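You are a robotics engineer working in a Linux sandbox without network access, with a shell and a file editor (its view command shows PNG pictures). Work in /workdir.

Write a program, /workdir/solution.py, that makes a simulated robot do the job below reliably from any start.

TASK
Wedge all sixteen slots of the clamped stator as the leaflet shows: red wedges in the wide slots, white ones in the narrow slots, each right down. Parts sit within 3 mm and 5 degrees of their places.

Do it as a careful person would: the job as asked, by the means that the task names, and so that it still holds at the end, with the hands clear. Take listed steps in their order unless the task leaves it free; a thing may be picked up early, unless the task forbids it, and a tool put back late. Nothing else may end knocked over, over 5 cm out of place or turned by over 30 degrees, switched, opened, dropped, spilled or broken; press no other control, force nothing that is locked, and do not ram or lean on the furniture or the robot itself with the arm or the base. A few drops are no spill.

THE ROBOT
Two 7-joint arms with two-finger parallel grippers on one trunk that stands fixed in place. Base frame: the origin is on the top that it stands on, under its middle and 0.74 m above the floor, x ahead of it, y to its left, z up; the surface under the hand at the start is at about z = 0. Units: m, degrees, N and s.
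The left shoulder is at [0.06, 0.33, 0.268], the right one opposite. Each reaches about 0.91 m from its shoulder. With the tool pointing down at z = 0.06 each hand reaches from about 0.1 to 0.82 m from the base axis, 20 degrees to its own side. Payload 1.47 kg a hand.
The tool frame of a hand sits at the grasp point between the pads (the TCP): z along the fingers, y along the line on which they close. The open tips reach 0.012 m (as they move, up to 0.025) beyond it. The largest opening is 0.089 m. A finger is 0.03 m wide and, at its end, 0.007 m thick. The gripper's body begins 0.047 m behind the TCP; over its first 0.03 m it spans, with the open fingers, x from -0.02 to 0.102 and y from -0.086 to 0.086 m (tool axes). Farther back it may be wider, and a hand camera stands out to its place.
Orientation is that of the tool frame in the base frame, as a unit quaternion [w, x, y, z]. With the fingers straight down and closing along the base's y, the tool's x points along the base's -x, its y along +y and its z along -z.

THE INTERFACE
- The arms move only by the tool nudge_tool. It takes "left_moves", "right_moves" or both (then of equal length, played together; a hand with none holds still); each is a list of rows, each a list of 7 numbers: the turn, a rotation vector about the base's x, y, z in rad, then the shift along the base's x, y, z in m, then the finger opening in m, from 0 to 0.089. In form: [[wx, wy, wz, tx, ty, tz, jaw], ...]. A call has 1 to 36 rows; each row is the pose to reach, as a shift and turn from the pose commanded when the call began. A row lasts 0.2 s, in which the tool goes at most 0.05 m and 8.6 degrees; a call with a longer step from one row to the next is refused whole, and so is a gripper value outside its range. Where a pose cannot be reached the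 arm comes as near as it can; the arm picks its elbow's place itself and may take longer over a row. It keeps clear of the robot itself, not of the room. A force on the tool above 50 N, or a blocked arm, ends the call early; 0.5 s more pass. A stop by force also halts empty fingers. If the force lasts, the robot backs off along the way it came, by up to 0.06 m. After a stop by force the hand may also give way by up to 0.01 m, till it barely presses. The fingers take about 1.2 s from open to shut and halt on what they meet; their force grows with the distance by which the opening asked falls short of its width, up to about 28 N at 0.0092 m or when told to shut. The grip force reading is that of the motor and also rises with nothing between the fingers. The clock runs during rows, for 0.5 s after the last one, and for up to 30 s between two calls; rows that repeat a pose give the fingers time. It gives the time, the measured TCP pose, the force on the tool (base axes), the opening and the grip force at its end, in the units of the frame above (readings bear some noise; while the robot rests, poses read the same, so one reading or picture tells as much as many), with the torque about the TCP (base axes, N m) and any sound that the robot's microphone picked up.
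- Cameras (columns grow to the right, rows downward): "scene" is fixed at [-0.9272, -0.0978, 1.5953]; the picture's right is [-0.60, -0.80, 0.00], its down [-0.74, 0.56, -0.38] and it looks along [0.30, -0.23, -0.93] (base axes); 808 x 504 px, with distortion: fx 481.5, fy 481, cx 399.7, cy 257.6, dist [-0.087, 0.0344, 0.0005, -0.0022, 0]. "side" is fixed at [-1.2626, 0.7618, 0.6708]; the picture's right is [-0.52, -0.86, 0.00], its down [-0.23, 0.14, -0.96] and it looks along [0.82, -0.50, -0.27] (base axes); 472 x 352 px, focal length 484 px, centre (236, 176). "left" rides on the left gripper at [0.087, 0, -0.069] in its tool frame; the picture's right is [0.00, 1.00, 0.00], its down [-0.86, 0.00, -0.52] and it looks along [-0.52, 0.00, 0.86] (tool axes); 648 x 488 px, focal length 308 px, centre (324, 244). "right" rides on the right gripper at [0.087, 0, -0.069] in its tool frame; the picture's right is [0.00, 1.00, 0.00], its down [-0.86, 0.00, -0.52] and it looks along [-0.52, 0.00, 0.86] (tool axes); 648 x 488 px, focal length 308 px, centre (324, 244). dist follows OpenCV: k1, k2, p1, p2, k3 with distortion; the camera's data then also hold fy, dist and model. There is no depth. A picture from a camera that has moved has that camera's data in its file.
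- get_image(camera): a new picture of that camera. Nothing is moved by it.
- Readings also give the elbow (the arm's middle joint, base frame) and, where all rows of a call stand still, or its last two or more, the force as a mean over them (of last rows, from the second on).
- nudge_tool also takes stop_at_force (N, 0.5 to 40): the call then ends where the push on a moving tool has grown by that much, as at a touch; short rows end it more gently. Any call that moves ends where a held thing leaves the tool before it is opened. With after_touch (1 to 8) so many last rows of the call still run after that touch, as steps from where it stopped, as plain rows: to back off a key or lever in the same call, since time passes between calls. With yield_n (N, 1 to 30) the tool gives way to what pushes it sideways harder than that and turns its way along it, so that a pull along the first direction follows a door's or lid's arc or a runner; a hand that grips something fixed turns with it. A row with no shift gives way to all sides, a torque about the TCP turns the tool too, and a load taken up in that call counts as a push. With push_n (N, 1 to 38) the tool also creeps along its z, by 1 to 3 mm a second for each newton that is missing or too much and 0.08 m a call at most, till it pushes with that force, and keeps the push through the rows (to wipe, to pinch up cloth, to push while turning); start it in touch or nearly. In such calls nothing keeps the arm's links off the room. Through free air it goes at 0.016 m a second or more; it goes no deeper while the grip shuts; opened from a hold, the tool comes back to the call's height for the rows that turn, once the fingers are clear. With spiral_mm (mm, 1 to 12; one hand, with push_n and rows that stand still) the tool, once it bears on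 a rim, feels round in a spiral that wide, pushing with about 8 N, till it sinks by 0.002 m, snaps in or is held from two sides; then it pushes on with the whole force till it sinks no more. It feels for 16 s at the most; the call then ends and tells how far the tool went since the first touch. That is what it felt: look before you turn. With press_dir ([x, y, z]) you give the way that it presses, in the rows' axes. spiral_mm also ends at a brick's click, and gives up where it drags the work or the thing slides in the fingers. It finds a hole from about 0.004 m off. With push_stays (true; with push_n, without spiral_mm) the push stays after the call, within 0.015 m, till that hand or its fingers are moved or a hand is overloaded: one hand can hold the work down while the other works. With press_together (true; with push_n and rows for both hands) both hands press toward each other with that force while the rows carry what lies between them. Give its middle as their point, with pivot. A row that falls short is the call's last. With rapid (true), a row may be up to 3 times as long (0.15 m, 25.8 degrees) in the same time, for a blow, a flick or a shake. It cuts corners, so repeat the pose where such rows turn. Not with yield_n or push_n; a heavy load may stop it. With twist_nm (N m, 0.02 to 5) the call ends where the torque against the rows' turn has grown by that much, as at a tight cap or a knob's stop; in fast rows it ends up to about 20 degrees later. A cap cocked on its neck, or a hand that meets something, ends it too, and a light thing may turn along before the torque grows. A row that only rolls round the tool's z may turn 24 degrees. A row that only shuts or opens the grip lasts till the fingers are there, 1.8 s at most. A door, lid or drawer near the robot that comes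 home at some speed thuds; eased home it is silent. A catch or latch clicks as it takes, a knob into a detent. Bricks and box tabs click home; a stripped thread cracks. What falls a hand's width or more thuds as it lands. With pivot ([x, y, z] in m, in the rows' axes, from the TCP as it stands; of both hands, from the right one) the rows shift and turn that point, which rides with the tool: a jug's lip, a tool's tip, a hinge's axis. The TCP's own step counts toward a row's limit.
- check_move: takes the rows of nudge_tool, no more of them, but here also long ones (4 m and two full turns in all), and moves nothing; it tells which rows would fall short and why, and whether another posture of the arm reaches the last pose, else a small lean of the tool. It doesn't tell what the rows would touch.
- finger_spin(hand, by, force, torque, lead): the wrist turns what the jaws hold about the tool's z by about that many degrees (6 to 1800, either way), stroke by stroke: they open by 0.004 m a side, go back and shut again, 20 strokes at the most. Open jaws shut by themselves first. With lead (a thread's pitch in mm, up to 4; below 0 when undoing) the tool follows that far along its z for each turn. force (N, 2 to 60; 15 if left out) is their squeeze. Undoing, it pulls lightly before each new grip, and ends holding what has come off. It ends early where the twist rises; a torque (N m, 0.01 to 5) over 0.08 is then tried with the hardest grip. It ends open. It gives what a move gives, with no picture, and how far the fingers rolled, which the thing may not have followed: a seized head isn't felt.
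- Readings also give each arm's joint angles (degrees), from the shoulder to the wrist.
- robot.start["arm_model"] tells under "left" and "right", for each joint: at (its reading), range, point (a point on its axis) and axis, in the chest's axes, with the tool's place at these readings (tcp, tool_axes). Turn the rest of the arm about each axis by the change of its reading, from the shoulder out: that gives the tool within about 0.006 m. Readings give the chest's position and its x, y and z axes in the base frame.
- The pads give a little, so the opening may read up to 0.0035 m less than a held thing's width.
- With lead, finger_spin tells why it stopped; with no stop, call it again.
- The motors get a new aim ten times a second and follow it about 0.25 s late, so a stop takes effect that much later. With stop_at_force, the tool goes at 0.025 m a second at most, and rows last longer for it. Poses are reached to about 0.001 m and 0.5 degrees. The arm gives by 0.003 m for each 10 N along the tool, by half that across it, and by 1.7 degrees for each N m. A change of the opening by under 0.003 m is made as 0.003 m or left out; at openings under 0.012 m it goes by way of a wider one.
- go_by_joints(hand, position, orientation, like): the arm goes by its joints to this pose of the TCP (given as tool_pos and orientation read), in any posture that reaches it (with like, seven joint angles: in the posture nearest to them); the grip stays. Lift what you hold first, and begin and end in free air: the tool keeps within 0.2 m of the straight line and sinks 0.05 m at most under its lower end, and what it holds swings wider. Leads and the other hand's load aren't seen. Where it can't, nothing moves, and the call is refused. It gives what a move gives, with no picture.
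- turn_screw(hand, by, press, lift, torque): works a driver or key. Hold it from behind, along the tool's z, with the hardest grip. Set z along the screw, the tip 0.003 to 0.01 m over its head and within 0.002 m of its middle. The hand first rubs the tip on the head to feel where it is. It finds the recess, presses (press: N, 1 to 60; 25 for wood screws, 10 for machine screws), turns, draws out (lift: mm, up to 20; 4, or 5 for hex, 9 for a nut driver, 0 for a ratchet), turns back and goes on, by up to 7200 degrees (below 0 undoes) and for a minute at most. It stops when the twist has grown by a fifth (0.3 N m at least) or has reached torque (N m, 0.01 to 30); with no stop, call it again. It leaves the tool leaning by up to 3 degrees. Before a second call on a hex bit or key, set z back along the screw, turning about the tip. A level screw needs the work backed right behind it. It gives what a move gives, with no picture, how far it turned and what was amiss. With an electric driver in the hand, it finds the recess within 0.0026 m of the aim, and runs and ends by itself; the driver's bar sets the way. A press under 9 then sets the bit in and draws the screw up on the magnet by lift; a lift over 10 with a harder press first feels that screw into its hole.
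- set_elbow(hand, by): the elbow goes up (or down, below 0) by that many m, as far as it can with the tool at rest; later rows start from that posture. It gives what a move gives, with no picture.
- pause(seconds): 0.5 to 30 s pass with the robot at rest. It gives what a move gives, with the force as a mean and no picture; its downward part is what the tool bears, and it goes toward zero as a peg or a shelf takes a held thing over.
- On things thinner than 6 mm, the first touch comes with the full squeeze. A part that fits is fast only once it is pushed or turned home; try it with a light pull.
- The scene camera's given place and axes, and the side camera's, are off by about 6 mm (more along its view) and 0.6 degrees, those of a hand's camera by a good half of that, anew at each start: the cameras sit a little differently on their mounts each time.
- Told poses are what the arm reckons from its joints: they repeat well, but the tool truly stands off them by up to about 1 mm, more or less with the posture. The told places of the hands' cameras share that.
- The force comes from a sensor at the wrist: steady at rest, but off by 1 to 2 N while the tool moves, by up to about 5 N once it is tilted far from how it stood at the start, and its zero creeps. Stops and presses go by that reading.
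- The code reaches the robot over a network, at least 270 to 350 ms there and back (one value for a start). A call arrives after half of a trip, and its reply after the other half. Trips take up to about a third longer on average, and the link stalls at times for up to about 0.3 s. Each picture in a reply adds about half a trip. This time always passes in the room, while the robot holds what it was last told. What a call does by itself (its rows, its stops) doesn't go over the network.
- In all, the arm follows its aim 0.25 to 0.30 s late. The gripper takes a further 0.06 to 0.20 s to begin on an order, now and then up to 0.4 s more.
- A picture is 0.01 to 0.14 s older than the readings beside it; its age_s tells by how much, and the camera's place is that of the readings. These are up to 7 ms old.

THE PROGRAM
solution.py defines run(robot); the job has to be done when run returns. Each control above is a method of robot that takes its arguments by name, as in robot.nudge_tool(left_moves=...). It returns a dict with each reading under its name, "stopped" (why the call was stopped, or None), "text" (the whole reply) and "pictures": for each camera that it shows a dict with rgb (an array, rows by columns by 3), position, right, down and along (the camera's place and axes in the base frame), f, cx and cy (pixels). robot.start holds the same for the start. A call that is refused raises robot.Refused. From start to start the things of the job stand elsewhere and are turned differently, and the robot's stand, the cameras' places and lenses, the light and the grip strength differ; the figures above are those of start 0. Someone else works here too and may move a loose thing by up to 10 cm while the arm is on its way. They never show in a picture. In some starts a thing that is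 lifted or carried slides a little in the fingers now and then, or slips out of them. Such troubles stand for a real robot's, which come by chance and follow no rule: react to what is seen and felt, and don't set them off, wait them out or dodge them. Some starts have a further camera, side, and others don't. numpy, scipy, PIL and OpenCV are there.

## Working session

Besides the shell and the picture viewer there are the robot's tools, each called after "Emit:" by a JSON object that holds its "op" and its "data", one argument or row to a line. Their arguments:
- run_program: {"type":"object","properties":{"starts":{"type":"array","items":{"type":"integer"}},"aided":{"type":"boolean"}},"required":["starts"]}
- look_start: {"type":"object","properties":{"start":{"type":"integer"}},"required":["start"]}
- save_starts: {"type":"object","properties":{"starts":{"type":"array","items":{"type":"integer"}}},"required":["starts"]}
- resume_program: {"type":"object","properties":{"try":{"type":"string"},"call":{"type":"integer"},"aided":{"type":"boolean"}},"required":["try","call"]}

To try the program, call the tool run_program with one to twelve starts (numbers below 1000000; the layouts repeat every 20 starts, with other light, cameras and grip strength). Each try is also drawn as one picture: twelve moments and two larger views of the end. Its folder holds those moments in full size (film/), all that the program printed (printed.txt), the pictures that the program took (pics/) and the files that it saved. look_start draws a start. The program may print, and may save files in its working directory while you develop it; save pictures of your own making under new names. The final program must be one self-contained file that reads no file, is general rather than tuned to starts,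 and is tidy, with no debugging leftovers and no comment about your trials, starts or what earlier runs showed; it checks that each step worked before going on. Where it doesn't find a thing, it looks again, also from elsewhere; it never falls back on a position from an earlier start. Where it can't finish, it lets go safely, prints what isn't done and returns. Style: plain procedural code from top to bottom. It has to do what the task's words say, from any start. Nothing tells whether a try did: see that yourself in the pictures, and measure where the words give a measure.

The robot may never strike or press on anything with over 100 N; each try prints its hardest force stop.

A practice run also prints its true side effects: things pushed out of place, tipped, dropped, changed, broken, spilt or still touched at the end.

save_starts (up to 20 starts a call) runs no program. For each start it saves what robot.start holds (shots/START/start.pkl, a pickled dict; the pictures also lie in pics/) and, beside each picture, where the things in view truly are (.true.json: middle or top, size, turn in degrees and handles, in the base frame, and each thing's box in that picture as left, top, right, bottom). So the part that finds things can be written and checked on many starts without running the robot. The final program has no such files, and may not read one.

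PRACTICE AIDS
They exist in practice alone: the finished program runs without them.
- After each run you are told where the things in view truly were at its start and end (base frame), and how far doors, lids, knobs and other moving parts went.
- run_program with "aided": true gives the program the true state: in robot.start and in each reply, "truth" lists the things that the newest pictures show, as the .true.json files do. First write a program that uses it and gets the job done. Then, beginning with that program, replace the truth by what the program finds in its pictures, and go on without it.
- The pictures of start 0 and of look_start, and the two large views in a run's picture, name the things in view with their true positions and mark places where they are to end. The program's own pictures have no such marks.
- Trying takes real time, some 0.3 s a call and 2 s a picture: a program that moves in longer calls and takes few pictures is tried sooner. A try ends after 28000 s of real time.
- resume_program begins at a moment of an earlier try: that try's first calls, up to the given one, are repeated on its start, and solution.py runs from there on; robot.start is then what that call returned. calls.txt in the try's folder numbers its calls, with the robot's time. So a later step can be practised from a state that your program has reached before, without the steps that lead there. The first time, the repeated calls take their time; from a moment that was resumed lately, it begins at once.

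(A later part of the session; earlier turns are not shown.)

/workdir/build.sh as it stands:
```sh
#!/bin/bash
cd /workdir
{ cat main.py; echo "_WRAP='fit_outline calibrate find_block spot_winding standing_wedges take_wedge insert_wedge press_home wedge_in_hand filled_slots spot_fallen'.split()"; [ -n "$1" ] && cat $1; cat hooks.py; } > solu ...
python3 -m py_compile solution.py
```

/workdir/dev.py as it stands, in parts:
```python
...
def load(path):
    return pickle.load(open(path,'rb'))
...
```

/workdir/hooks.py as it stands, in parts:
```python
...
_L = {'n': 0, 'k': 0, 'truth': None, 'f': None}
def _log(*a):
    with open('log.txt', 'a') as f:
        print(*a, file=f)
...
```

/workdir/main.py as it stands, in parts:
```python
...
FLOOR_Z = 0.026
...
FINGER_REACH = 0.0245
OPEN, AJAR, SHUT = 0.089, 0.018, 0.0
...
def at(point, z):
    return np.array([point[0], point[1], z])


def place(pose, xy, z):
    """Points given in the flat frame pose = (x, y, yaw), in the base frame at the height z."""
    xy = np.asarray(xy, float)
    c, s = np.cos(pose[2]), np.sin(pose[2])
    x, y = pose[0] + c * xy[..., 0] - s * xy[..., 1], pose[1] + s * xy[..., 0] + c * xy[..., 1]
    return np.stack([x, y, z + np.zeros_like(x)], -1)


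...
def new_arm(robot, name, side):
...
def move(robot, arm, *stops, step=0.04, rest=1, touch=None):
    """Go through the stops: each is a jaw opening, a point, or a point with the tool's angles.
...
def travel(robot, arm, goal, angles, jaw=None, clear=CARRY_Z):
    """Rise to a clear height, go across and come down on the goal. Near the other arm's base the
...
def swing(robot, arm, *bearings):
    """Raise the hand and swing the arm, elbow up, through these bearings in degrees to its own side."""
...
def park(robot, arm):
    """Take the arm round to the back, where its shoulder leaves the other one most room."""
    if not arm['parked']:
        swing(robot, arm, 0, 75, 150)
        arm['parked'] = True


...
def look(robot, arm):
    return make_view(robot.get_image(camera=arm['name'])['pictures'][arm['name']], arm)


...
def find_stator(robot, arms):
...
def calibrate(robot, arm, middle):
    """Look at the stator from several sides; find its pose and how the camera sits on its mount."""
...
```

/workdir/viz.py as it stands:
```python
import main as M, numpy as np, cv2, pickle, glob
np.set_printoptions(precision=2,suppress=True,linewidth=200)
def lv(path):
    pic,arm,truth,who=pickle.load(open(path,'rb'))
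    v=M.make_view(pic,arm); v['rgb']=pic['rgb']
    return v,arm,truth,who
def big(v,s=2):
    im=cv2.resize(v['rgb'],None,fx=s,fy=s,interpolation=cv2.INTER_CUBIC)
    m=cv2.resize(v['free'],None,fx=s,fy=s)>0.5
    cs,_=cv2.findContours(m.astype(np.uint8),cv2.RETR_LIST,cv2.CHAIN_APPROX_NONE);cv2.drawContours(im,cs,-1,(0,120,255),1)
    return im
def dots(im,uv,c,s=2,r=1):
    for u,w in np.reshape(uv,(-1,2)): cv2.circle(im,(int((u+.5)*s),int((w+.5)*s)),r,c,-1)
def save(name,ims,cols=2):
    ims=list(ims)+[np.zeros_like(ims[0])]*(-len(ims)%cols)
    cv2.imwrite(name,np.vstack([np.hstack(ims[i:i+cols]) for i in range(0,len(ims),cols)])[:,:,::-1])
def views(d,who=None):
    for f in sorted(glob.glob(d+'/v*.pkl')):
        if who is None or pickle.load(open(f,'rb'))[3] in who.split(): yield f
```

```bash
cd /workdir && sed -n 328,368p main.py; cat x2.py; ls runs/015_start24; cat runs/015_start24/log.txt | grep -E "truth|circle" | cut -c1-260 | head -60
```

```text
def spot_winding(views):
    """The middle of the copper ring that all the views agree on, or None."""
    grid = ground([0.33, 0.0], 0.40, 0.002, FACE_Z + 0.008)
    radius = np.linalg.norm(ground([0, 0], 0.076, 0.002, 0.0), axis=-1)
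    ring = (radius > 0.047) & (radius < 0.056)
    rest = (radius < 0.030) | ((radius > 0.066) & (radius < 0.076))
    scores = []
    for view in views:
        copper = np.clip((sample(view, 'copper', grid) - np.median(view['copper']) - 0.15) / 0.15, 0, 1)
        scores.append(correlate(copper * sample(view, 'free', grid), ring / ring.sum() - rest / rest.sum()))
    score = np.min(scores, axis=0)
    return grid[np.unravel_index(score.argmax(), score.shape)] if score.max() > 0.45 else None


def match_teeth(view, near, yaws):
    """Search around a point for the stator's face, then fit it. Gives what fit_outline gives."""
    outline, pitch = stator_outline(), 0.0005
    images = []
    for z in FACE_Z + np.arange(-0.009, 0.0091, 0.003):
        grid = ground(near, 0.058, pitch, z)
        grey = sample(view, 'grey', grid)
        grey = cv2.GaussianBlur(grey, (0, 0), 1.0) - cv2.GaussianBlur(grey, (0, 0), 6.0)
        images.append((np.tanh(grey) * sample(view, 'free', grid), grid))
    best, start = -np.inf, None
    for yaw in yaws:
        kernel = np.zeros((161, 161), np.float32)
        for sign in (-1, 1):
            cells = place([0, 0, yaw], outline[:, :2] + sign * 0.0008 * outline[:, 3:5], 0.0)[:, :2] / pitch
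            np.add.at(kernel, tuple(np.rint(cells + 80).astype(int).T), sign)
        for image, grid in images:
            score = cv2.matchTemplate(image, kernel, cv2.TM_CCORR)
            if score.max() > best:
                x, y, z = grid[80:, 80:][np.unravel_index(score.argmax(), score.shape)]
                best, start = score.max(), [x, y, yaw, z]
    return fit_outline(view, 'grey', outline, start, (0.002, 0.0014, 0.001, 0.0008), 0.15, [0, 1, 2, 3])


def wide_slot_yaw(view, pose):
    """The stator's yaw, stepped by whole slots until the slots counted as wide are the wide ones."""
    beside = [[LIP + depth, sign * 0.0037] for depth in (0.001, 0.0015, 0.002) for sign in (-1, 1)]
def circle(robot, arm, point):
    for yaw, pitch in ((-30, 0), (30, 0), (90, 0), (150, 0), (60, 30)):
        yaw = arm['side'] * np.radians(yaw)
        travel(robot, arm, at(point, 0.16) + (0.04 if pitch else 0) * heading(yaw), (yaw, np.radians(pitch), 0), OPEN)
        look(robot, arm)
def _TEST(robot):
    rng = np.random.default_rng(int(1e4 * robot.start['left_tool_pos'][0]))
    right, left = new_arm(robot, 'right', -1), new_arm(robot, 'left', 1)
    filled = set()
    for arm in (left, right):
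        swing(robot, arm, 0)
    middle = find_stator(robot, (right, left))
    swing(robot, right, 0)
    calibrate(robot, left, middle)
    park(robot, left)
    calibrate(robot, right, middle)
    for arm, helper, colour in ((right, left, 'red'), (left, right, 'white')):
        arm['block'], arm['pockets'], arm['shifted'] = None, list(range(8)), False
        slots = [slot for slot in range(16) if SLOT_COLOURS[slot] == colour]
        park(robot, helper); unpark(robot, arm)
        n = 0
        for _ in range(14):
            if not arm['pockets']: break
            take_wedge(robot, arm, colour)
            if not holding(arm): continue
            slot = rng.choice([s for s in slots if s not in filled]); n += 1
            if n <= 4:
                if insert_wedge(robot, arm, slot, filled): filled.add(slot)
                continue
            mouth, out, angles = slot_pose(arm, arm['stator'], slot)
            a = at(arm['aim'], .16); b = at(mouth, .16)
            u = [rng.uniform(0, .3), rng.uniform(.3, .6), rng.uniform(.6, .9), rng.uniform(.9, 1.1)][n - 5]
            if u > 1:
                travel(robot, arm, at(mouth, .146), angles); move(robot, arm, .02, rest=3)
                p = b
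            else:
                p = a + u * (b - a); ang = arm['angles'] + u * (np.array(angles) - arm['angles'])
                d = (b - a) / np.linalg.norm(b - a)
                travel(robot, arm, p - .03 * d, ang)
                rows = [[0, 0, 0, *(d * .02 * k), .03] for k in (1, 2, 3, 3)]
                read(arm, robot.nudge_tool(**{arm['name'] + '_moves': np.array(rows).tolist()}))
                arm['aim'], arm['jaw'] = arm['pos'], .03
            _log('DROP', colour, round(u, 2), p)
            q = at(p, 0) - arm['other']; r = np.linalg.norm(q)
            p = arm['other'] + q * max(1, .24 / r); p[0] = min(p[0], arm['stator'][0] + .04)
            circle(robot, arm, p)
    travel(robot, arm, at(middle, .3), (0, .5, 0)); look(robot, arm)
calls.txt
film
film.png
log.txt
pics
printed.txt
solution.py
truth.pkl
v0006.pkl
v0008.pkl
v0012.pkl
v0014.pkl
v0016.pkl
v0018.pkl
v0020.pkl
v0022.pkl
v0028.pkl
v0030.pkl
v0032.pkl
v0034.pkl
v0036.pkl
v0038.pkl
v0040.pkl
v0042.pkl
v0048.pkl
v0053.pkl
v0057.pkl
v0062.pkl
v0066.pkl
v0071.pkl
v0076.pkl
v0080.pkl
v0085.pkl
v0089.pkl
v0096.pkl
v0098.pkl
v0100.pkl
v0102.pkl
v0104.pkl
v0106.pkl
v0113.pkl
v0115.pkl
v0117.pkl
v0119.pkl
v0121.pkl
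v0123.pkl
v0130.pkl
v0132.pkl
v0134.pkl
v0136.pkl
v0138.pkl
      truth [('wide', [0.211, 0.293, 0.026], -124.0, 5), ('wide', [0.19, 0.262, 0.026], -124.0, 5), ('wide', [0.241, 0.273, 0.026], -124.0, 5), ('wide', [0.219, 0.241, 0.026], -124.0, 5), ('wide', [0.27, 0.252, 0.026], -124.0, 5), ('wide', [0.249, 0.221, 0.026
      truth [('wide', [0.211, 0.293, 0.026], -124.0, 5), ('wide', [0.19, 0.262, 0.026], -124.0, 5), ('wide', [0.241, 0.273, 0.026], -124.0, 5), ('wide', [0.219, 0.241, 0.026], -124.0, 5), ('wide', [0.271, 0.252, 0.026], -124.0, 5), ('wide', [0.249, 0.221, 0.02
      truth [('wide', [0.211, 0.293, 0.026], -124.0, 5), ('wide', [0.19, 0.262, 0.026], -124.0, 5), ('wide', [0.241, 0.273, 0.026], -124.0, 5), ('wide', [0.219, 0.241, 0.026], -124.0, 5), ('wide', [0.271, 0.252, 0.026], -124.0, 5), ('wide', [0.249, 0.221, 0.02
      truth [('wide', [0.211, 0.293, 0.026], -125.0, 5), ('wide', [0.19, 0.262, 0.026], -125.0, 5), ('wide', [0.241, 0.273, 0.026], -125.0, 5), ('wide', [0.219, 0.241, 0.026], -124.0, 5), ('wide', [0.271, 0.252, 0.026], -125.0, 5), ('wide', [0.249, 0.221, 0.02
      truth [('wide', [0.211, 0.293, 0.026], -125.0, 5), ('wide', [0.19, 0.262, 0.026], -125.0, 5), ('wide', [0.241, 0.273, 0.026], -125.0, 5), ('wide', [0.219, 0.241, 0.026], -124.0, 5), ('wide', [0.271, 0.252, 0.026], -125.0, 5), ('wide', [0.249, 0.221, 0.02
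      truth [('wide', [0.211, 0.293, 0.026], -125.0, 5), ('wide', [0.19, 0.262, 0.026], -125.0, 4), ('wide', [0.241, 0.272, 0.026], -125.0, 5), ('wide', [0.219, 0.241, 0.026], -125.0, 5), ('wide', [0.249, 0.221, 0.026], -125.0, 5)]
      truth [('wide', [0.211, 0.293, 0.026], -125.0, 5), ('wide', [0.19, 0.262, 0.026], -125.0, 4), ('wide', [0.241, 0.272, 0.026], -125.0, 5), ('wide', [0.219, 0.241, 0.026], -125.0, 5), ('wide', [0.233, 0.024, 0.11], 11.0, 0), ('wide', [0.249, 0.221, 0.026],
      truth [('wide', [0.211, 0.293, 0.026], -125.0, 5), ('wide', [0.19, 0.262, 0.026], -125.0, 4), ('wide', [0.241, 0.272, 0.026], -125.0, 5), ('wide', [0.219, 0.241, 0.026], -125.0, 5), ('wide', [0.249, 0.221, 0.026], -125.0, 5)]
      truth [('wide', [0.212, 0.292, 0.026], -125.0, 5), ('wide', [0.19, 0.261, 0.026], -125.0, 5), ('wide', [0.241, 0.272, 0.026], -125.0, 5), ('wide', [0.22, 0.241, 0.026], -125.0, 5), ('wide', [0.188, 0.067, 0.11], -102.0, 0)]
      truth [('wide', [0.212, 0.292, 0.026], -125.0, 5), ('wide', [0.19, 0.261, 0.026], -125.0, 5), ('wide', [0.241, 0.272, 0.026], -125.0, 5), ('wide', [0.22, 0.241, 0.026], -125.0, 5)]
95 238.1 nudge r travel<circle<_TEST [0.2654, 0.2574, 0.1601] F [-0.5, 0.6, -0.2] w 0.0889 [35, 44, 51, 81, -35, 71, -119]  
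96 image right circle<_TEST
      truth [('wide', [0.212, 0.293, 0.026], -125.0, 4), ('wide', [0.19, 0.261, 0.026], -125.0, 4), ('wide', [0.219, 0.315, 0.002], -124.0, 90), ('wide', [0.22, 0.241, 0.026], -125.0, 5)]
97 242.7 nudge r travel<circle<_TEST [0.2659, 0.2572, 0.1604] F [-0.7, 0.6, 0.1] w 0.0889 [41, 39, 40, 81, -26, 68, -64]  
98 image right circle<_TEST
      truth [('wide', [0.212, 0.293, 0.026], -125.0, 4), ('wide', [0.19, 0.261, 0.026], -125.0, 4), ('wide', [0.219, 0.315, 0.002], -124.0, 90), ('wide', [0.22, 0.241, 0.026], -125.0, 5)]
99 247.2 nudge r travel<circle<_TEST [0.2659, 0.2577, 0.1601] F [-0.2, 0.5, -0.1] w 0.0889 [49, 36, 30, 81, -18, 66, -8]  
100 image right circle<_TEST
      truth [('wide', [0.212, 0.293, 0.026], -125.0, 4), ('wide', [0.19, 0.261, 0.026], -125.0, 4), ('wide', [0.219, 0.315, 0.002], -124.0, 90), ('wide', [0.22, 0.241, 0.026], -125.0, 5)]
101 252.0 nudge r travel<circle<_TEST [0.2655, 0.2576, 0.1604] F [-0.6, 0.7, 0.3] w 0.0889 [56, 34, 19, 82, -11, 65, 47]  
102 image right circle<_TEST
      truth [('wide', [0.212, 0.293, 0.026], -125.0, 4), ('wide', [0.19, 0.261, 0.026], -125.0, 4), ('wide', [0.219, 0.315, 0.002], -124.0, 90), ('wide', [0.22, 0.241, 0.026], -125.0, 5)]
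103 257.1 nudge r travel<circle<_TEST [0.2857, 0.2235, 0.1603] F [-0.6, 0.8, -0.1] w 0.0889 [10, 32, 57, 111, 0, 33, -60]  
104 image right circle<_TEST
      truth [('wide', [0.212, 0.293, 0.026], -125.0, 4), ('wide', [0.19, 0.261, 0.026], -125.0, 4), ('wide', [0.219, 0.315, 0.002], -124.0, 90), ('wide', [0.22, 0.241, 0.026], -125.0, 5)]
      truth [('wide', [0.212, 0.293, 0.026], -125.0, 4), ('wide', [0.19, 0.261, 0.026], -125.0, 4), ('wide', [0.219, 0.315, 0.002], -124.0, 90), ('wide', [0.22, 0.241, 0.026], -125.0, 5)]
112 283.8 nudge r travel<circle<_TEST [0.245, 0.1764, 0.161] F [-0.7, 0.6, 0.0] w 0.0889 [22, 26, 53, 106, -24, 59, -123]  
113 image right circle<_TEST
      truth [('wide', [0.212, 0.293, 0.026], -125.0, 4), ('wide', [0.19, 0.261, 0.026], -125.0, 4), ('wide', [0.219, 0.315, 0.002], -124.0, 90), ('wide', [0.261, 0.212, 0.02], -83.0, 90)]
114 287.7 nudge r travel<circle<_TEST [0.2451, 0.1765, 0.1607] F [-0.5, 0.9, 0.0] w 0.0889 [31, 22, 43, 106, -17, 58, -68]  
115 image right circle<_TEST
      truth [('wide', [0.212, 0.293, 0.026], -125.0, 4), ('wide', [0.19, 0.261, 0.026], -125.0, 4), ('wide', [0.219, 0.315, 0.002], -124.0, 90), ('wide', [0.261, 0.212, 0.02], -83.0, 90)]
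116 291.7 nudge r travel<circle<_TEST [0.2453, 0.1767, 0.16] F [-0.2, 0.8, 0.0] w 0.0889 [39, 19, 33, 106, -12, 57, -11]  
117 image right circle<_TEST
      truth [('wide', [0.212, 0.293, 0.026], -125.0, 4), ('wide', [0.19, 0.261, 0.026], -125.0, 4), ('wide', [0.219, 0.315, 0.002], -124.0, 90), ('wide', [0.261, 0.212, 0.02], -83.0, 90)]
118 295.2 nudge r travel<circle<_TEST [0.2446, 0.1768, 0.1605] F [-0.5, 0.8, -0.2] w 0.0889 [47, 18, 25, 106, -9, 56, 46]  
119 image right circle<_TEST
      truth [('wide', [0.212, 0.293, 0.026], -125.0, 4), ('wide', [0.19, 0.261, 0.026], -125.0, 4), ('wide', [0.219, 0.315, 0.002], -124.0, 90), ('wide', [0.261, 0.212, 0.02], -83.0, 90)]
120 300.0 nudge r travel<circle<_TEST [0.2644, 0.1425, 0.1598] F [-0.4, 0.9, -0.2] w 0.0889 [20, 7, 39, 127, 37, 36, -89]  
121 image right circle<_TEST
      truth [('wide', [0.212, 0.293, 0.026], -125.0, 4), ('wide', [0.19, 0.261, 0.026], -125.0, 4), ('wide', [0.219, 0.315, 0.002], -124.0, 90), ('wide', [0.261, 0.212, 0.02], -83.0, 90)]
      truth [('wide', [0.212, 0.293, 0.026], -125.0, 4), ('wide', [0.19, 0.261, 0.026], -125.0, 4), ('wide', [0.219, 0.315, 0.002], -124.0, 90), ('wide', [0.261, 0.212, 0.02], -83.0, 90)]
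129 325.6 nudge r travel<circle<_TEST [0.1922, 0.0938, 0.1604] F [-0.5, 0.8, -0.1] w 0.0889 [49, 0, 23, 128, 0, 51, -136]  
130 image right circle<_TEST
      truth [('wide', [0.167, 0.109, 0.02], 178.0, 90), ('wide', [0.19, 0.261, 0.026], -125.0, 4), ('wide', [0.219, 0.315, 0.002], -124.0, 90), ('wide', [0.261, 0.212, 0.02], -83.0, 90)]
131 329.4 nudge r travel<circle<_TEST [0.1925, 0.093, 0.1603] F [-0.6, 0.9, -0.1] w 0.0889 [48, 0, 24, 128, 0, 51, -77]  
132 image right circle<_TEST
      truth [('wide', [0.167, 0.109, 0.02], 178.0, 90), ('wide', [0.19, 0.261, 0.026], -125.0, 4), ('wide', [0.219, 0.315, 0.002], -124.0, 90), ('wide', [0.261, 0.212, 0.02], -83.0, 90)]
133 333.2 nudge r travel<circle<_TEST [0.1928, 0.0938, 0.1599] F [-0.7, 1.0, -0.3] w 0.0889 [47, 0, 24, 128, 0, 51, -17]  
134 image right circle<_TEST
      truth [('wide', [0.167, 0.109, 0.02], 178.0, 90), ('wide', [0.19, 0.261, 0.026], -125.0, 4), ('wide', [0.219, 0.315, 0.002], -124.0, 90), ('wide', [0.261, 0.212, 0.02], -83.0, 90)]
135 336.9 nudge r travel<circle<_TEST [0.1928, 0.0937, 0.1596] F [-0.8, 1.0, -0.2] w 0.0889 [47, 0, 25, 128, 0, 51, 42]  
136 image right circle<_TEST
      truth [('wide', [0.167, 0.109, 0.02], 178.0, 90), ('wide', [0.19, 0.261, 0.026], -125.0, 4), ('wide', [0.219, 0.315, 0.002], -124.0, 90), ('wide', [0.261, 0.212, 0.02], -83.0, 90)]
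137 341.7 nudge r travel<circle<_TEST [0.2129, 0.0588, 0.1604] F [-0.3, 1.2, -0.3] w 0.0889 [69, -12, -9, 147, 42, 36, -93]  
138 image right circle<_TEST
      truth [('wide', [0.167, 0.109, 0.02], 178.0, 90), ('wide', [0.19, 0.261, 0.026], -125.0, 4), ('wide', [0.219, 0.315, 0.002], -124.0, 90), ('wide', [0.261, 0.212, 0.02], -83.0, 90)]
```

View /workdir/start0/pics/000_scene.png

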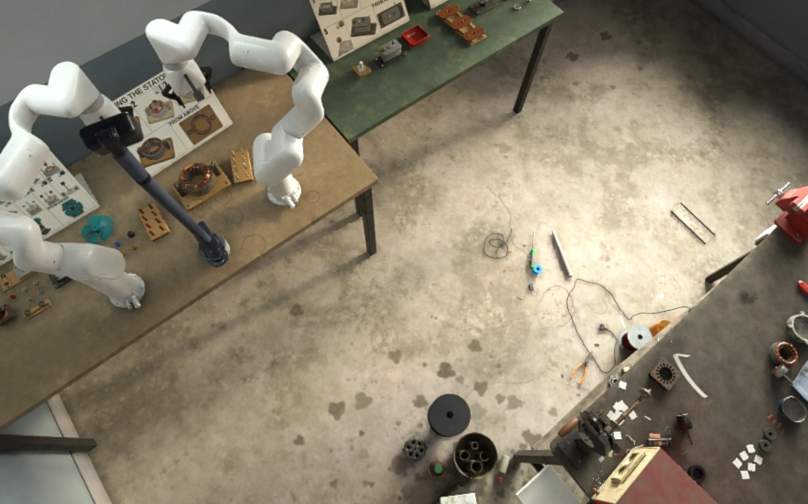

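```bash
cd /workdir && cat > t19.py <<'E'
from viz import *
import sys
for d in sorted(glob.glob('runs/015_*')):
    fs=list(views(d,'circle'))
    seen=[]
    for i in range(0,len(fs),5):
        st={}
        for f in fs[i:i+5]:
            pic,arm,truth,who=pickle.load(open(f,'rb'))
            for t in truth:
                if t['name'].endswith('wedge') and not (t['tilt']<=7 and (abs(t['centre'][2]-.026)<.001 or abs(t['centre'][2]-.052)<.0015)):
                    st[tuple(np.round(t['centre'],2))]=(t['name'][:4],t['centre'],t['yaw'],t['tilt'])
        print(d[-7:],i//5,fs[i][-8:-4],arm['name'],np.round(pickle.load(open(fs[i],'rb'))[1]['pos'][:2],3),'stator',np.round(arm['stator'][:2],3),[v for k,v in st.items() if k not in seen]); seen+=list(st)
print(truth[0], [ (t['name'],t['centre'],t.get('size')) for t in truth if not t['name'].endswith('wedge')])
E
python3 t19.py | cut -c1-900
```

```text
start10 0 0085 right [0.31 0.04] stator [ 0.33 -0.09] [('wide', [0.319, 0.065, 0.02], -107.0, 90)]
start10 1 0102 right [0.33 0.01] stator [ 0.33 -0.09] [('wide', [0.318, 0.03, 0.002], -31.0, 90)]
start10 2 0119 right [ 0.34 -0.06] stator [ 0.33 -0.09] [('wide', [0.476, 0.034, 0.002], 4.0, 90)]
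start10 3 0136 right [ 0.35 -0.07] stator [ 0.33 -0.09] [('wide', [0.436, 0.008, 0.002], 46.0, 90)]
start17 0 0085 right [0.21 0.15] stator [0.33 0.06] [('wide', [0.211, 0.198, 0.02], -30.0, 90)]
start17 1 0102 right [0.3  0.14] stator [0.33 0.06] [('wide', [0.281, 0.179, 0.002], -66.0, 90)]
start17 2 0120 right [0.27 0.09] stator [0.33 0.06] [('wide', [0.217, 0.069, 0.002], -66.0, 90)]
start17 3 0139 right [0.33 0.1 ] stator [0.33 0.06] [('wide', [0.317, 0.071, 0.028], 134.0, 90)]
start17 4 0208 left [ 0.37 -0.15] stator [0.33 0.06] [('narr', [0.385, -0.169, 0.036], -112.0, 23)]
start17 5 0225 left [ 0.34 -0.02] stator [0.33 0.06] [('narr', [0.398, -0.039, 0.002], -75.0, 90)]
start17 6 0242 left [0.35 0.01] stator [0.33 0.06] [('narr', [0.369, 0.005, 0.02], 143.0, 90)]
start17 7 0259 left [0.31 0.09] stator [0.33 0.06] []
start18 0 0085 right [0.3 0.1] stator [ 0.33 -0.09] [('wide', [0.202, 0.197, 0.004], -38.0, 90)]
start18 1 0102 right [0.27 0.02] stator [ 0.33 -0.09] [('wide', [0.243, -0.018, 0.002], -167.0, 90)]
start18 2 0119 right [ 0.33 -0.02] stator [ 0.33 -0.09] [('wide', [0.35, 0.02, 0.002], -64.0, 90)]
start18 3 0136 right [ 0.36 -0.1 ] stator [ 0.33 -0.09] []
start19 0 0085 right [0.26 0.09] stator [ 0.28 -0.04] [('wide', [0.29, 0.115, 0.02], -79.0, 90)]
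start19 1 0102 right [ 0.26 -0.  ] stator [ 0.28 -0.04] [('wide', [0.131, -0.036, 0.002], 174.0, 90)]
start19 2 0119 right [0.28 0.04] stator [ 0.28 -0.04] [('wide', [0.258, 0.069, 0.002], -66.0, 90)]
start19 3 0136 right [ 0.28 -0.  ] stator [ 0.28 -0.04] []
start19 4 0199 left [ 0.24 -0.15] stator [ 0.28 -0.04] [('narr', [0.247, -0.158, 0.002], -48.0, 90)]
start19 5 0216 left [ 0.23 -0.16] stator [ 0.28 -0.04] [('narr', [0.207, -0.159, 0.002], 102.0, 90)]
start19 6 0233 left [ 0.27 -0.05] stator [ 0.28 -0.04] [('narr', [0.277, -0.037, 0.028], -149.0, 90)]
start19 7 0251 left [ 0.29 -0.01] stator [ 0.28 -0.04] []
start21 0 0085 right [0.28 0.13] stator [ 0.28 -0.04] [('wide', [0.308, 0.154, 0.02], -98.0, 90)]
start21 1 0102 right [0.3  0.06] stator [ 0.28 -0.04] [('wide', [0.355, 0.08, 0.002], -39.0, 90)]
start21 2 0119 right [ 0.27 -0.03] stator [ 0.28 -0.04] [('wide', [0.291, -0.03, 0.028], -153.0, 90)]
start21 3 0136 right [ 0.31 -0.02] stator [ 0.28 -0.04] [('wide', [0.304, -0.004, 0.108], -80.0, 0)]
start21 4 0203 left [ 0.21 -0.15] stator [ 0.28 -0.04] [('narr', [0.228, -0.185, 0.002], 56.0, 90)]
start21 5 0222 left [ 0.24 -0.17] stator [ 0.28 -0.04] [('narr', [0.219, -0.158, 0.002], -144.0, 90)]
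start21 6 0241 left [ 0.24 -0.09] stator [ 0.28 -0.04] [('narr', [0.232, -0.155, 0.003], -120.0, 87)]
start24 0 0096 right [0.27 0.26] stator [0.23 0.06] [('wide', [0.219, 0.315, 0.002], -124.0, 90)]
start24 1 0113 right [0.24 0.18] stator [0.23 0.06] [('wide', [0.261, 0.212, 0.02], -83.0, 90)]
start24 2 0130 right [0.19 0.09] stator [0.23 0.06] [('wide', [0.167, 0.109, 0.02], 178.0, 90)]
{'name': 'wide wedge', 'centre': [0.167, 0.109, 0.02], 'size': [0.008, 0.003, 0.052], 'yaw': 178.0, 'tilt': 90, 'foot_top_z': [0.018, 0.021]} []
```

```bash
cd /workdir && cat > t20.py <<'E'
from viz import *
ims=[]
for d,n in (('17',225),('17',242),('19',216),('19',233),('21',241),('18',119)):
    fs=[f for f in views('runs/015_start'+d,'circle') if int(f[-8:-4])>=n][:5]
    v,arm,truth,who=lv(fs[4]); ims.append(v['rgb'])
save('view/a.png',ims,3)
E
python3 t20.py
```

```text
(no output)
```

View /workdir/view/a.png

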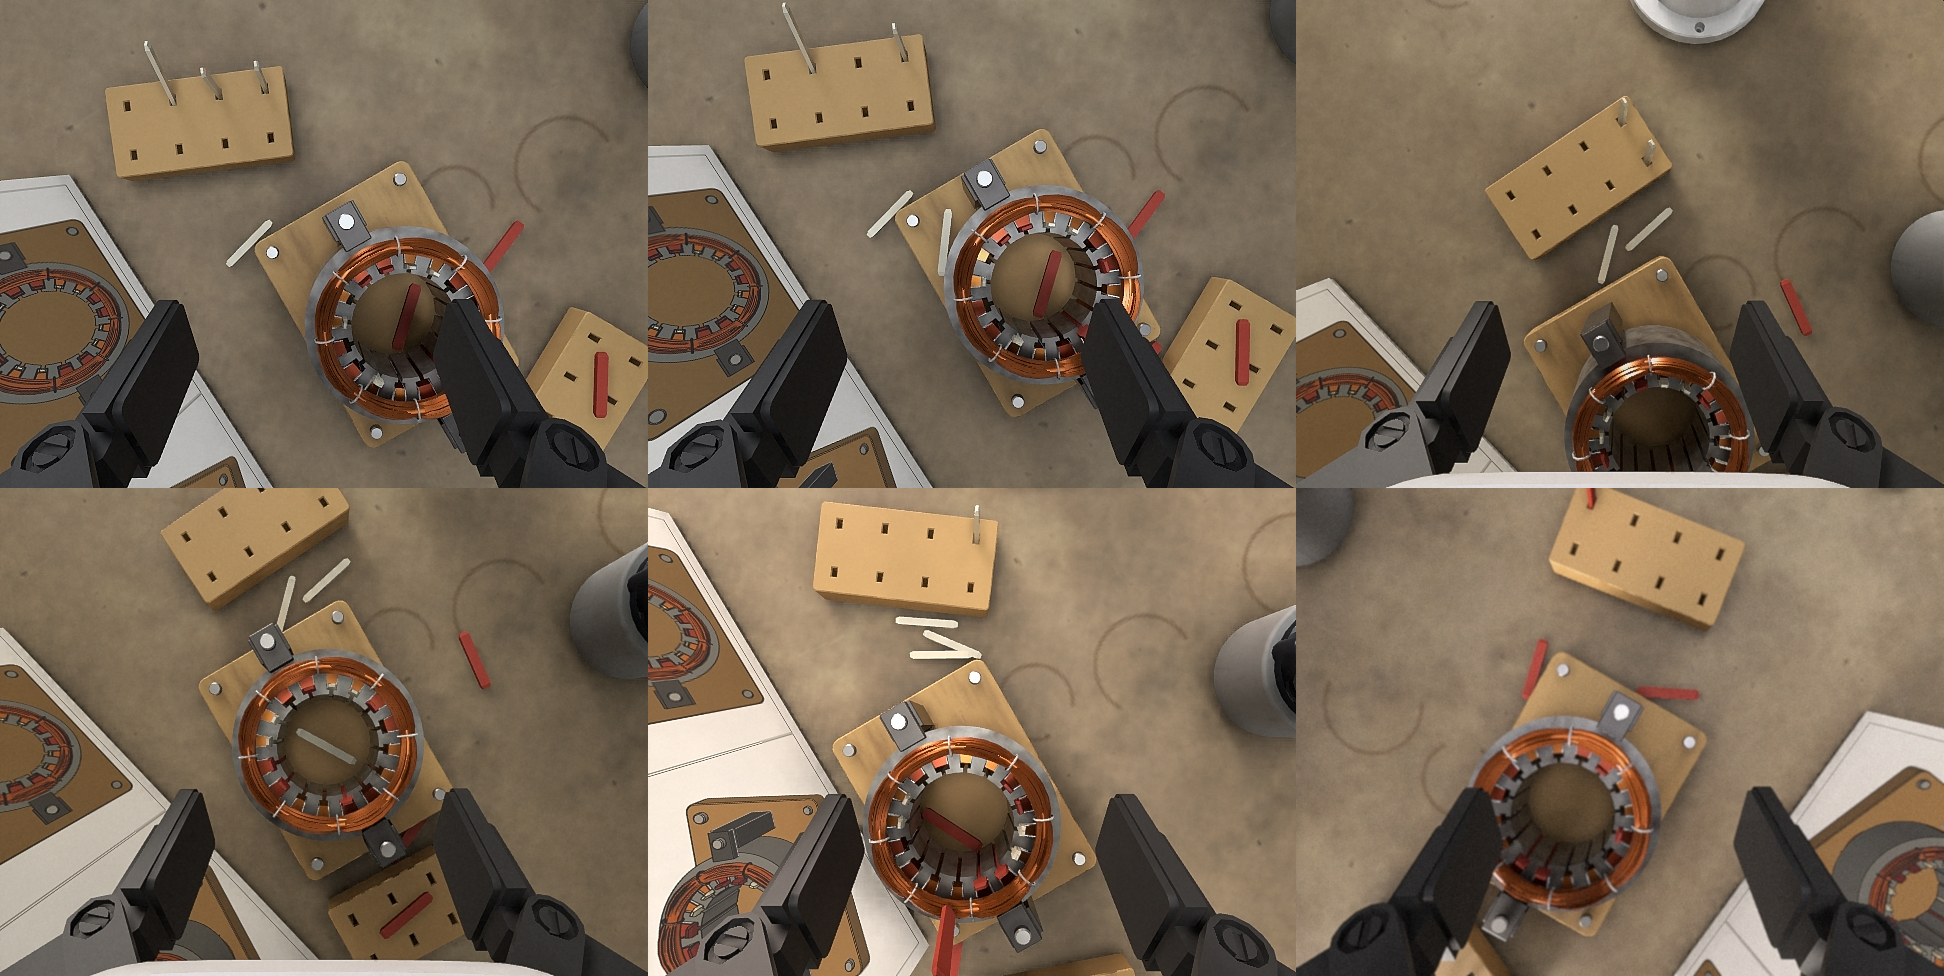

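```bash
cd /workdir && cat > x4.py <<'E'
def _TEST(robot):
    right, left = new_arm(robot, 'right', -1), new_arm(robot, 'left', 1)
    for arm in (left, right):
        swing(robot, arm, 0)
    middle = find_stator(robot, (right, left))
    # profile of the right hand, seen by the left camera
    travel(robot, right, np.array([0.30, -0.10, 0.33]), (np.radians(-90), 0, 0), OPEN)
    travel(robot, left, np.array([0.30, 0.13, 0.30]), (np.radians(-90), np.radians(-55), 0), OPEN)
    for jaw in (0.0, 0.014, 0.062):
        move(robot, right, jaw, rest=3)
        _log('PROFILE', jaw, right['pos'], right['width'])
        _pk.dump(dict(right), open(f"r{_L['n']+1:04d}.pk", 'wb'))
        look(robot, left)
    travel(robot, right, np.array([0.30, -0.10, 0.33]), (0, 0, 0), 0.014)
    _pk.dump(dict(right), open(f"r{_L['n']+1:04d}.pk", 'wb'))
    look(robot, left)
    park(robot, left)
    calibrate(robot, right, middle)
    arm = right; st = arm['stator']
    def probe(tag, xy, yaw, jaw, floor):
        p = place(st, xy, 0.125)
        travel(robot, arm, p, (st[2] + yaw, 0, 0), jaw, 0.125)
        s = move(robot, arm, at(p, floor + FINGER_REACH - 0.004), step=0.005, touch=3.0)
        _log('PROBE', tag, xy, round(np.degrees(yaw)), jaw, 'tip z', round(arm['pos'][2] - FINGER_REACH, 4), arm['force'])
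    for jaw in (0.0, 0.012, 0.016, 0.02, 0.026, 0.034):
        probe('bore', (0, 0), 0, jaw, FLOOR_Z)
    for jaw in (0.0, 0.013):
        for xy in ((0, 0.003), (0, 0.006), (0, 0.009), (0, 0.012), (0.004, 0), (0.008, 0), (0.012, 0)):
            probe('bore', xy, 0, jaw, FLOOR_Z)
    for x in (0.085, 0.09, 0.10, 0.11, 0.12):
        probe('radial', (-x, 0), -np.pi / 2, 0.014, 0)
    for x in (0.078, 0.083, 0.089, 0.095):
        probe('tangent', (-x, 0), 0, 0.062, 0)
        probe('tangent', (-x, 0), 0, 0.014, 0)
    for y in (0.107, 0.115, 0.125, 0.14):
        probe('clamp radial', (0, -y), 0, 0.014, 0)
    for y in (0.114, 0.12):
        probe('clamp tangent', (0, y), -np.pi / 2, 0.062, 0)
    travel(robot, arm, at(middle, .3), (0, .5, 0)); look(robot, arm)
E
./build.sh x4.py; python3 - <<'E'
import json,glob
for s in range(20):
    fs=glob.glob(f'/workdir/shots/{s}/pics/*scene.true.json')
    if not fs: continue
    T=json.load(open(fs[0]))
    T=T if isinstance(T,list) else T.get('things',T)
    print(s,[(t['name'][:14],[round(c,3) for c in t.get('centre',t.get('top',[]))][:2],t.get('yaw')) for t in T if 'wedge' not in t['name'][-5:]][:9])
E
```

```text
0 []
1 [('stator leaflet', [0.462, -0.157], -89.0), ('wide wedge blo', [0.302, 0.152], -109.0), ('narrow wedge b', [0.217, -0.232], -127.0)]
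2 [('stator leaflet', [0.509, -0.143], -88.0), ('narrow wedge b', [0.194, -0.227], -83.0), ('wide wedge blo', [0.209, 0.162], -117.0), ('spinner nut', [0.252, 0.272], -90.0), ('small thumb nu', [0.195, 0.287], -90.0), ('fan impeller', [0.352, 0.365], -90.0), ('drive collar', [0.248, 0.33], -90.0), ('motor rotor', [0.225, 0.405], -90.0)]
3 [('stator leaflet', [0.572, -0.011], -82.0), ('wide wedge blo', [0.248, 0.104], -89.0), ('narrow wedge b', [0.253, -0.211], -109.0), ('spinner nut', [0.302, 0.272], -90.0), ('drive collar', [0.298, 0.33], -90.0), ('fan impeller', [0.402, 0.365], -90.0), ('motor rotor', [0.275, 0.405], -90.0)]
4 [('stator leaflet', [0.444, 0.109], -103.0), ('narrow wedge b', [0.18, -0.142], -117.0), ('wide wedge blo', [0.208, 0.262], -117.0), ('spinner nut', [0.202, 0.372], -90.0), ('fan impeller', [0.302, 0.465], -90.0), ('drive collar', [0.198, 0.43], -90.0), ('small thumb nu', [0.145, 0.387], -90.0), ('motor rotor', [0.175, 0.505], -90.0)]
5 [('stator leaflet', [0.597, -0.04], -85.0), ('narrow wedge b', [0.386, -0.177], -86.0), ('spinner nut', [0.302, 0.322], -90.0), ('wide wedge blo', [0.205, 0.19], -79.0), ('fan impeller', [0.402, 0.415], -90.0), ('small thumb nu', [0.245, 0.337], -90.0), ('rotor block', [0.275, 0.455], -90.0)]
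6 [('stator leaflet', [0.553, 0.013], -82.0), ('wide wedge blo', [0.312, 0.193], -99.0), ('spinner nut', [0.302, 0.322], -90.0), ('drive collar', [0.298, 0.38], -90.0), ('fan impeller', [0.402, 0.415], -90.0), ('small thumb nu', [0.245, 0.337], -90.0), ('motor rotor', [0.275, 0.455], -90.0), ('small thumb nu', [0.245, 0.385], -90.0), ('rotor block', [0.275, 0.455], -90.0)]
7 [('stator leaflet', [0.524, -0.1], -91.0), ('wide wedge blo', [0.286, 0.218], -78.0), ('spinner nut', [0.302, 0.322], -90.0), ('fan impeller', [0.402, 0.415], -90.0), ('drive collar', [0.298, 0.38], -90.0)]
8 [('stator leaflet', [0.546, 0.065], -86.0), ('narrow wedge b', [0.29, -0.185], -66.0), ('wide wedge blo', [0.245, 0.184], -83.0), ('spinner nut', [0.302, 0.322], -90.0)]
9 [('stator leaflet', [0.532, 0.036], -95.0), ('narrow wedge b', [0.327, -0.226], -71.0), ('wide wedge blo', [0.18, 0.126], -126.0), ('spinner nut', [0.302, 0.272], -90.0), ('small thumb nu', [0.245, 0.287], -90.0)]
10 [('stator leaflet', [0.577, -0.103], -95.0), ('narrow wedge b', [0.288, -0.293], -75.0), ('wide wedge blo', [0.314, 0.095], -108.0), ('spinner nut', [0.302, 0.222], -90.0), ('fan impeller', [0.402, 0.315], -90.0)]
11 []
12 []
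13 [('wide wedge blo', [0.318, 0.221], -71.0), ('spinner nut', [0.302, 0.322], -90.0)]
14 []
15 [('stator leaflet', [0.562, 0.114], -86.0), ('narrow wedge b', [0.243, -0.137], -106.0), ('wide wedge blo', [0.354, 0.235], -74.0), ('spinner nut', [0.302, 0.372], -90.0), ('small thumb nu', [0.245, 0.387], -90.0)]
16 []
17 [('stator leaflet', [0.585, 0.052], -88.0), ('wide wedge blo', [0.235, 0.208], -60.0), ('spinner nut', [0.302, 0.372], -90.0), ('narrow wedge b', [0.38, -0.139], -113.0)]
18 []
19 [('stator leaflet', [0.512, -0.036], -77.0), ('narrow wedge b', [0.24, -0.224], -87.0), ('wide wedge blo', [0.276, 0.119], -91.0), ('spinner nut', [0.252, 0.272], -90.0)]
```

Emit:
{"op": "run_program", "data": {
  "starts": [8],
  "aided": true
}}

```text
start 8: the program crashed; ended at 30 s after 14 calls; force stops 0; side effects: none; picture: runs/017_start8/film.png
truly, at the start (base frame, m): wide wedge middle [0.189, 0.196, 0.026], turned -83.0 degrees; wide wedge middle [0.194, 0.158, 0.026], turned -83.0 degrees; wide wedge middle [0.225, 0.201, 0.026], turned -83.0 degrees; wide wedge middle [0.23, 0.163, 0.026], turned -83.0 degrees; wide wedge middle [0.261, 0.205, 0.026], turned -83.0 degrees; wide wedge middle [0.266, 0.168, 0.026], turned -83.0 degrees; narrow wedge middle [0.299, -0.16, 0.026], turned -66.0 degrees; narrow wedge middle [0.314, -0.195, 0.026], turned -66.0 degrees; wide wedge middle [0.296, 0.21, 0.026], turned -83.0 degrees; wide wedge middle [0.301, 0.172, 0.026], turned -83.0 degrees; narrow wedge middle [0.332, -0.145, 0.026], turned -66.0 degrees; narrow wedge middle [0.347, -0.18, 0.026], turned -66.0 degrees; stator leaflet middle [0.546, 0.065, 0.133], turned -86.0 degrees; narrow wedge block middle [0.29, -0.185, 0.009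], turned -66.0 degrees; wide wedge block middle [0.245, 0.184, 0.009], turned -83.0 degrees; spinner nut middle [0.302, 0.322, 0.012], turned -90.0 degrees
truly, at the end (base frame, m): wide wedge middle [0.189, 0.196, 0.026], turned -83.0 degrees; wide wedge middle [0.194, 0.158, 0.026], turned -83.0 degrees; narrow wedge middle [0.233, -0.189, 0.026], turned -66.0 degrees; narrow wedge middle [0.248, -0.224, 0.026], turned -66.0 degrees; wide wedge middle [0.225, 0.201, 0.026], turned -83.0 degrees; wide wedge middle [0.23, 0.163, 0.026], turned -83.0 degrees; narrow wedge middle [0.266, -0.175, 0.026], turned -66.0 degrees; narrow wedge middle [0.281, -0.209, 0.026], turned -66.0 degrees; wide wedge middle [0.261, 0.205, 0.026], turned -83.0 degrees; wide wedge middle [0.266, 0.168, 0.026], turned -83.0 degrees; narrow wedge middle [0.299, -0.16, 0.026], turned -66.0 degrees; narrow wedge middle [0.314, -0.195, 0.026], turned -66.0 degrees; wide wedge middle [0.296, 0.21, 0.026], turned -83.0 degrees; wide wedge middle [0.301, 0.172, 0.026], turned -83.0 degrees; narrow wedge middle [0.332, -0.145, 0.026], turned -66.0 degrees; narrow wedge middle [0.347, -0.18, 0.026], turned -66.0 degrees
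Traceback (most recent call last):
  File "solution.py", line 767, in run
    (_TEST if '_TEST' in globals() else _run0)(r)
    ~~~~~~~~~~~~~~~~~~~~~~~~~~~~~~~~~~~~~~~~~~^^^
  File "solution.py", line 680, in _TEST
    travel(robot, left, np.array([0.30, 0.13, 0.30]), (np.radians(-90), np.radians(-55), 0), OPEN)
    ~~~~~~^^^^^^^^^^^^^^^^^^^^^^^^^^^^^^^^^^^^^^^^^^^^^^^^^^^^^^^^^^^^^^^^^^^^^^^^^^^^^^^^^^^^^^^^
  File "solution.py", line 162, in travel
    raise Trouble(f"the {arm['name']} arm was stopped on its way ({stopped})")
<run_path>.Trouble: the left arm was stopped on its way (out of reach)
```

```bash
cd /workdir && tail -22 runs/017_start8/log.txt | cut -c1-250 | head -12; sed -i 's/    travel(robot, left, np.array(\[0.30, 0.13, 0.30\]), (np.radians(-90), np.radians(-55), 0), OPEN)/    travel(robot, left, np.array([0.30, 0.13, 0.30]), (0, 0, 0), OPEN); _log(move(robot, left, [0.30, 0.12, 0.30, 0, 0, np.radians(-75)]))/; s/travel(robot, right, np.array(\[0.30, -0.10, 0.33\]), (np.radians(-90), 0, 0), OPEN)/travel(robot, right, np.array([0.36, -0.10, 0.28]), (np.radians(-90), 0, 0), OPEN)/; s/travel(robot, right, np.array(\[0.30, -0.10, 0.33\]), (0, 0, 0), 0.014)/travel(robot, right, np.array([0.36, -0.10, 0.28]), (0, 0, 0), 0.014)/' x4.py; ./build.sh x4.py
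```

```text
6 image right survey<find_stator
7 15.9 nudge l travel<survey<find_stator [0.3601, 0.1593, 0.2995] F [-0.3, 0.5, 0.0] w 0.0888 [15, -3, 5, 108, 11, 102, -158]  
8 image left survey<find_stator
       spot_winding -> None
9 18.6 nudge l travel<survey<find_stator [0.4201, 0.1994, 0.3] F [-0.1, 0.5, 0.3] w 0.0888 [12, 6, 2, 97, 7, 105, -164]  
10 image left survey<find_stator
11 21.4 nudge r travel<survey<find_stator [0.4198, -0.12, 0.2992] F [0.4, -0.1, -0.4] w 0.0888 [16, 11, 7, 91, 10, 105, -155]  
12 image right survey<find_stator
       spot_winding -> [0.324 0.01  0.078]
13 26.1 nudge r travel<_TEST [0.3001, -0.1, 0.3296] F [0.4, -0.2, -0.4] w 0.0888 [8, -32, 26, 126, 14, 83, -60]  
14 30.2 nudge l travel<_TEST [0.3153, 0.137, 0.3002] F [-0.1, 0.2, -0.1] w 0.0888 [108, -115, -46, 154, -64, 87, -175]  left hand out of reach, approached as far as the arm can: row 16 (row 16: joint 2, 7 at its end (1 is at the shoulder); short by 0
Traceback (most recent call last):
```

Emit:
{"op": "run_program", "data": {
  "starts": [8],
  "aided": true
}}

```text
start 8: the program ran to its end; ended at 370 s after 119 calls; force stops 2, the hardest at 50 N; side effects: none; picture: runs/018_start8/film.png
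truly, at the start (base frame, m): wide wedge middle [0.189, 0.196, 0.026], turned -83.0 degrees; wide wedge middle [0.194, 0.158, 0.026], turned -83.0 degrees; wide wedge middle [0.225, 0.201, 0.026], turned -83.0 degrees; wide wedge middle [0.23, 0.163, 0.026], turned -83.0 degrees; wide wedge middle [0.261, 0.205, 0.026], turned -83.0 degrees; wide wedge middle [0.266, 0.168, 0.026], turned -83.0 degrees; narrow wedge middle [0.299, -0.16, 0.026], turned -66.0 degrees; narrow wedge middle [0.314, -0.195, 0.026], turned -66.0 degrees; wide wedge middle [0.296, 0.21, 0.026], turned -83.0 degrees; wide wedge middle [0.301, 0.172, 0.026], turned -83.0 degrees; narrow wedge middle [0.332, -0.145, 0.026], turned -66.0 degrees; narrow wedge middle [0.347, -0.18, 0.026], turned -66.0 degrees; stator leaflet middle [0.546, 0.065, 0.133], turned -86.0 degrees; narrow wedge block middle [0.29, -0.185, 0.009], turned -66.0 degrees; wide wedge block middle [0.245, 0.184, 0.009], turned -83.0 degrees; spinner nut middle [0.302, 0.322, 0.012], turned -90.0 degrees
truly, at the end (base frame, m): wide wedge middle [0.189, 0.196, 0.026], turned -83.0 degrees; wide wedge middle [0.194, 0.158, 0.026], turned -83.0 degrees; narrow wedge middle [0.233, -0.189, 0.026], turned -66.0 degrees; narrow wedge middle [0.248, -0.224, 0.026], turned -66.0 degrees; wide wedge middle [0.225, 0.201, 0.026], turned -83.0 degrees; wide wedge middle [0.23, 0.163, 0.026], turned -83.0 degrees; narrow wedge middle [0.266, -0.175, 0.026], turned -66.0 degrees; narrow wedge middle [0.281, -0.209, 0.026], turned -66.0 degrees; wide wedge middle [0.261, 0.205, 0.026], turned -83.0 degrees; wide wedge middle [0.266, 0.168, 0.026], turned -83.0 degrees; narrow wedge middle [0.299, -0.16, 0.026], turned -66.0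 degrees; narrow wedge middle [0.314, -0.195, 0.026], turned -66.0 degrees; wide wedge middle [0.296, 0.21, 0.026], turned -83.0 degrees; wide wedge middle [0.301, 0.172, 0.026], turned -83.0 degrees; narrow wedge middle [0.332, -0.145, 0.026], turned -66.0 degrees; narrow wedge middle [0.347, -0.18, 0.026], turned -66.0 degrees
```

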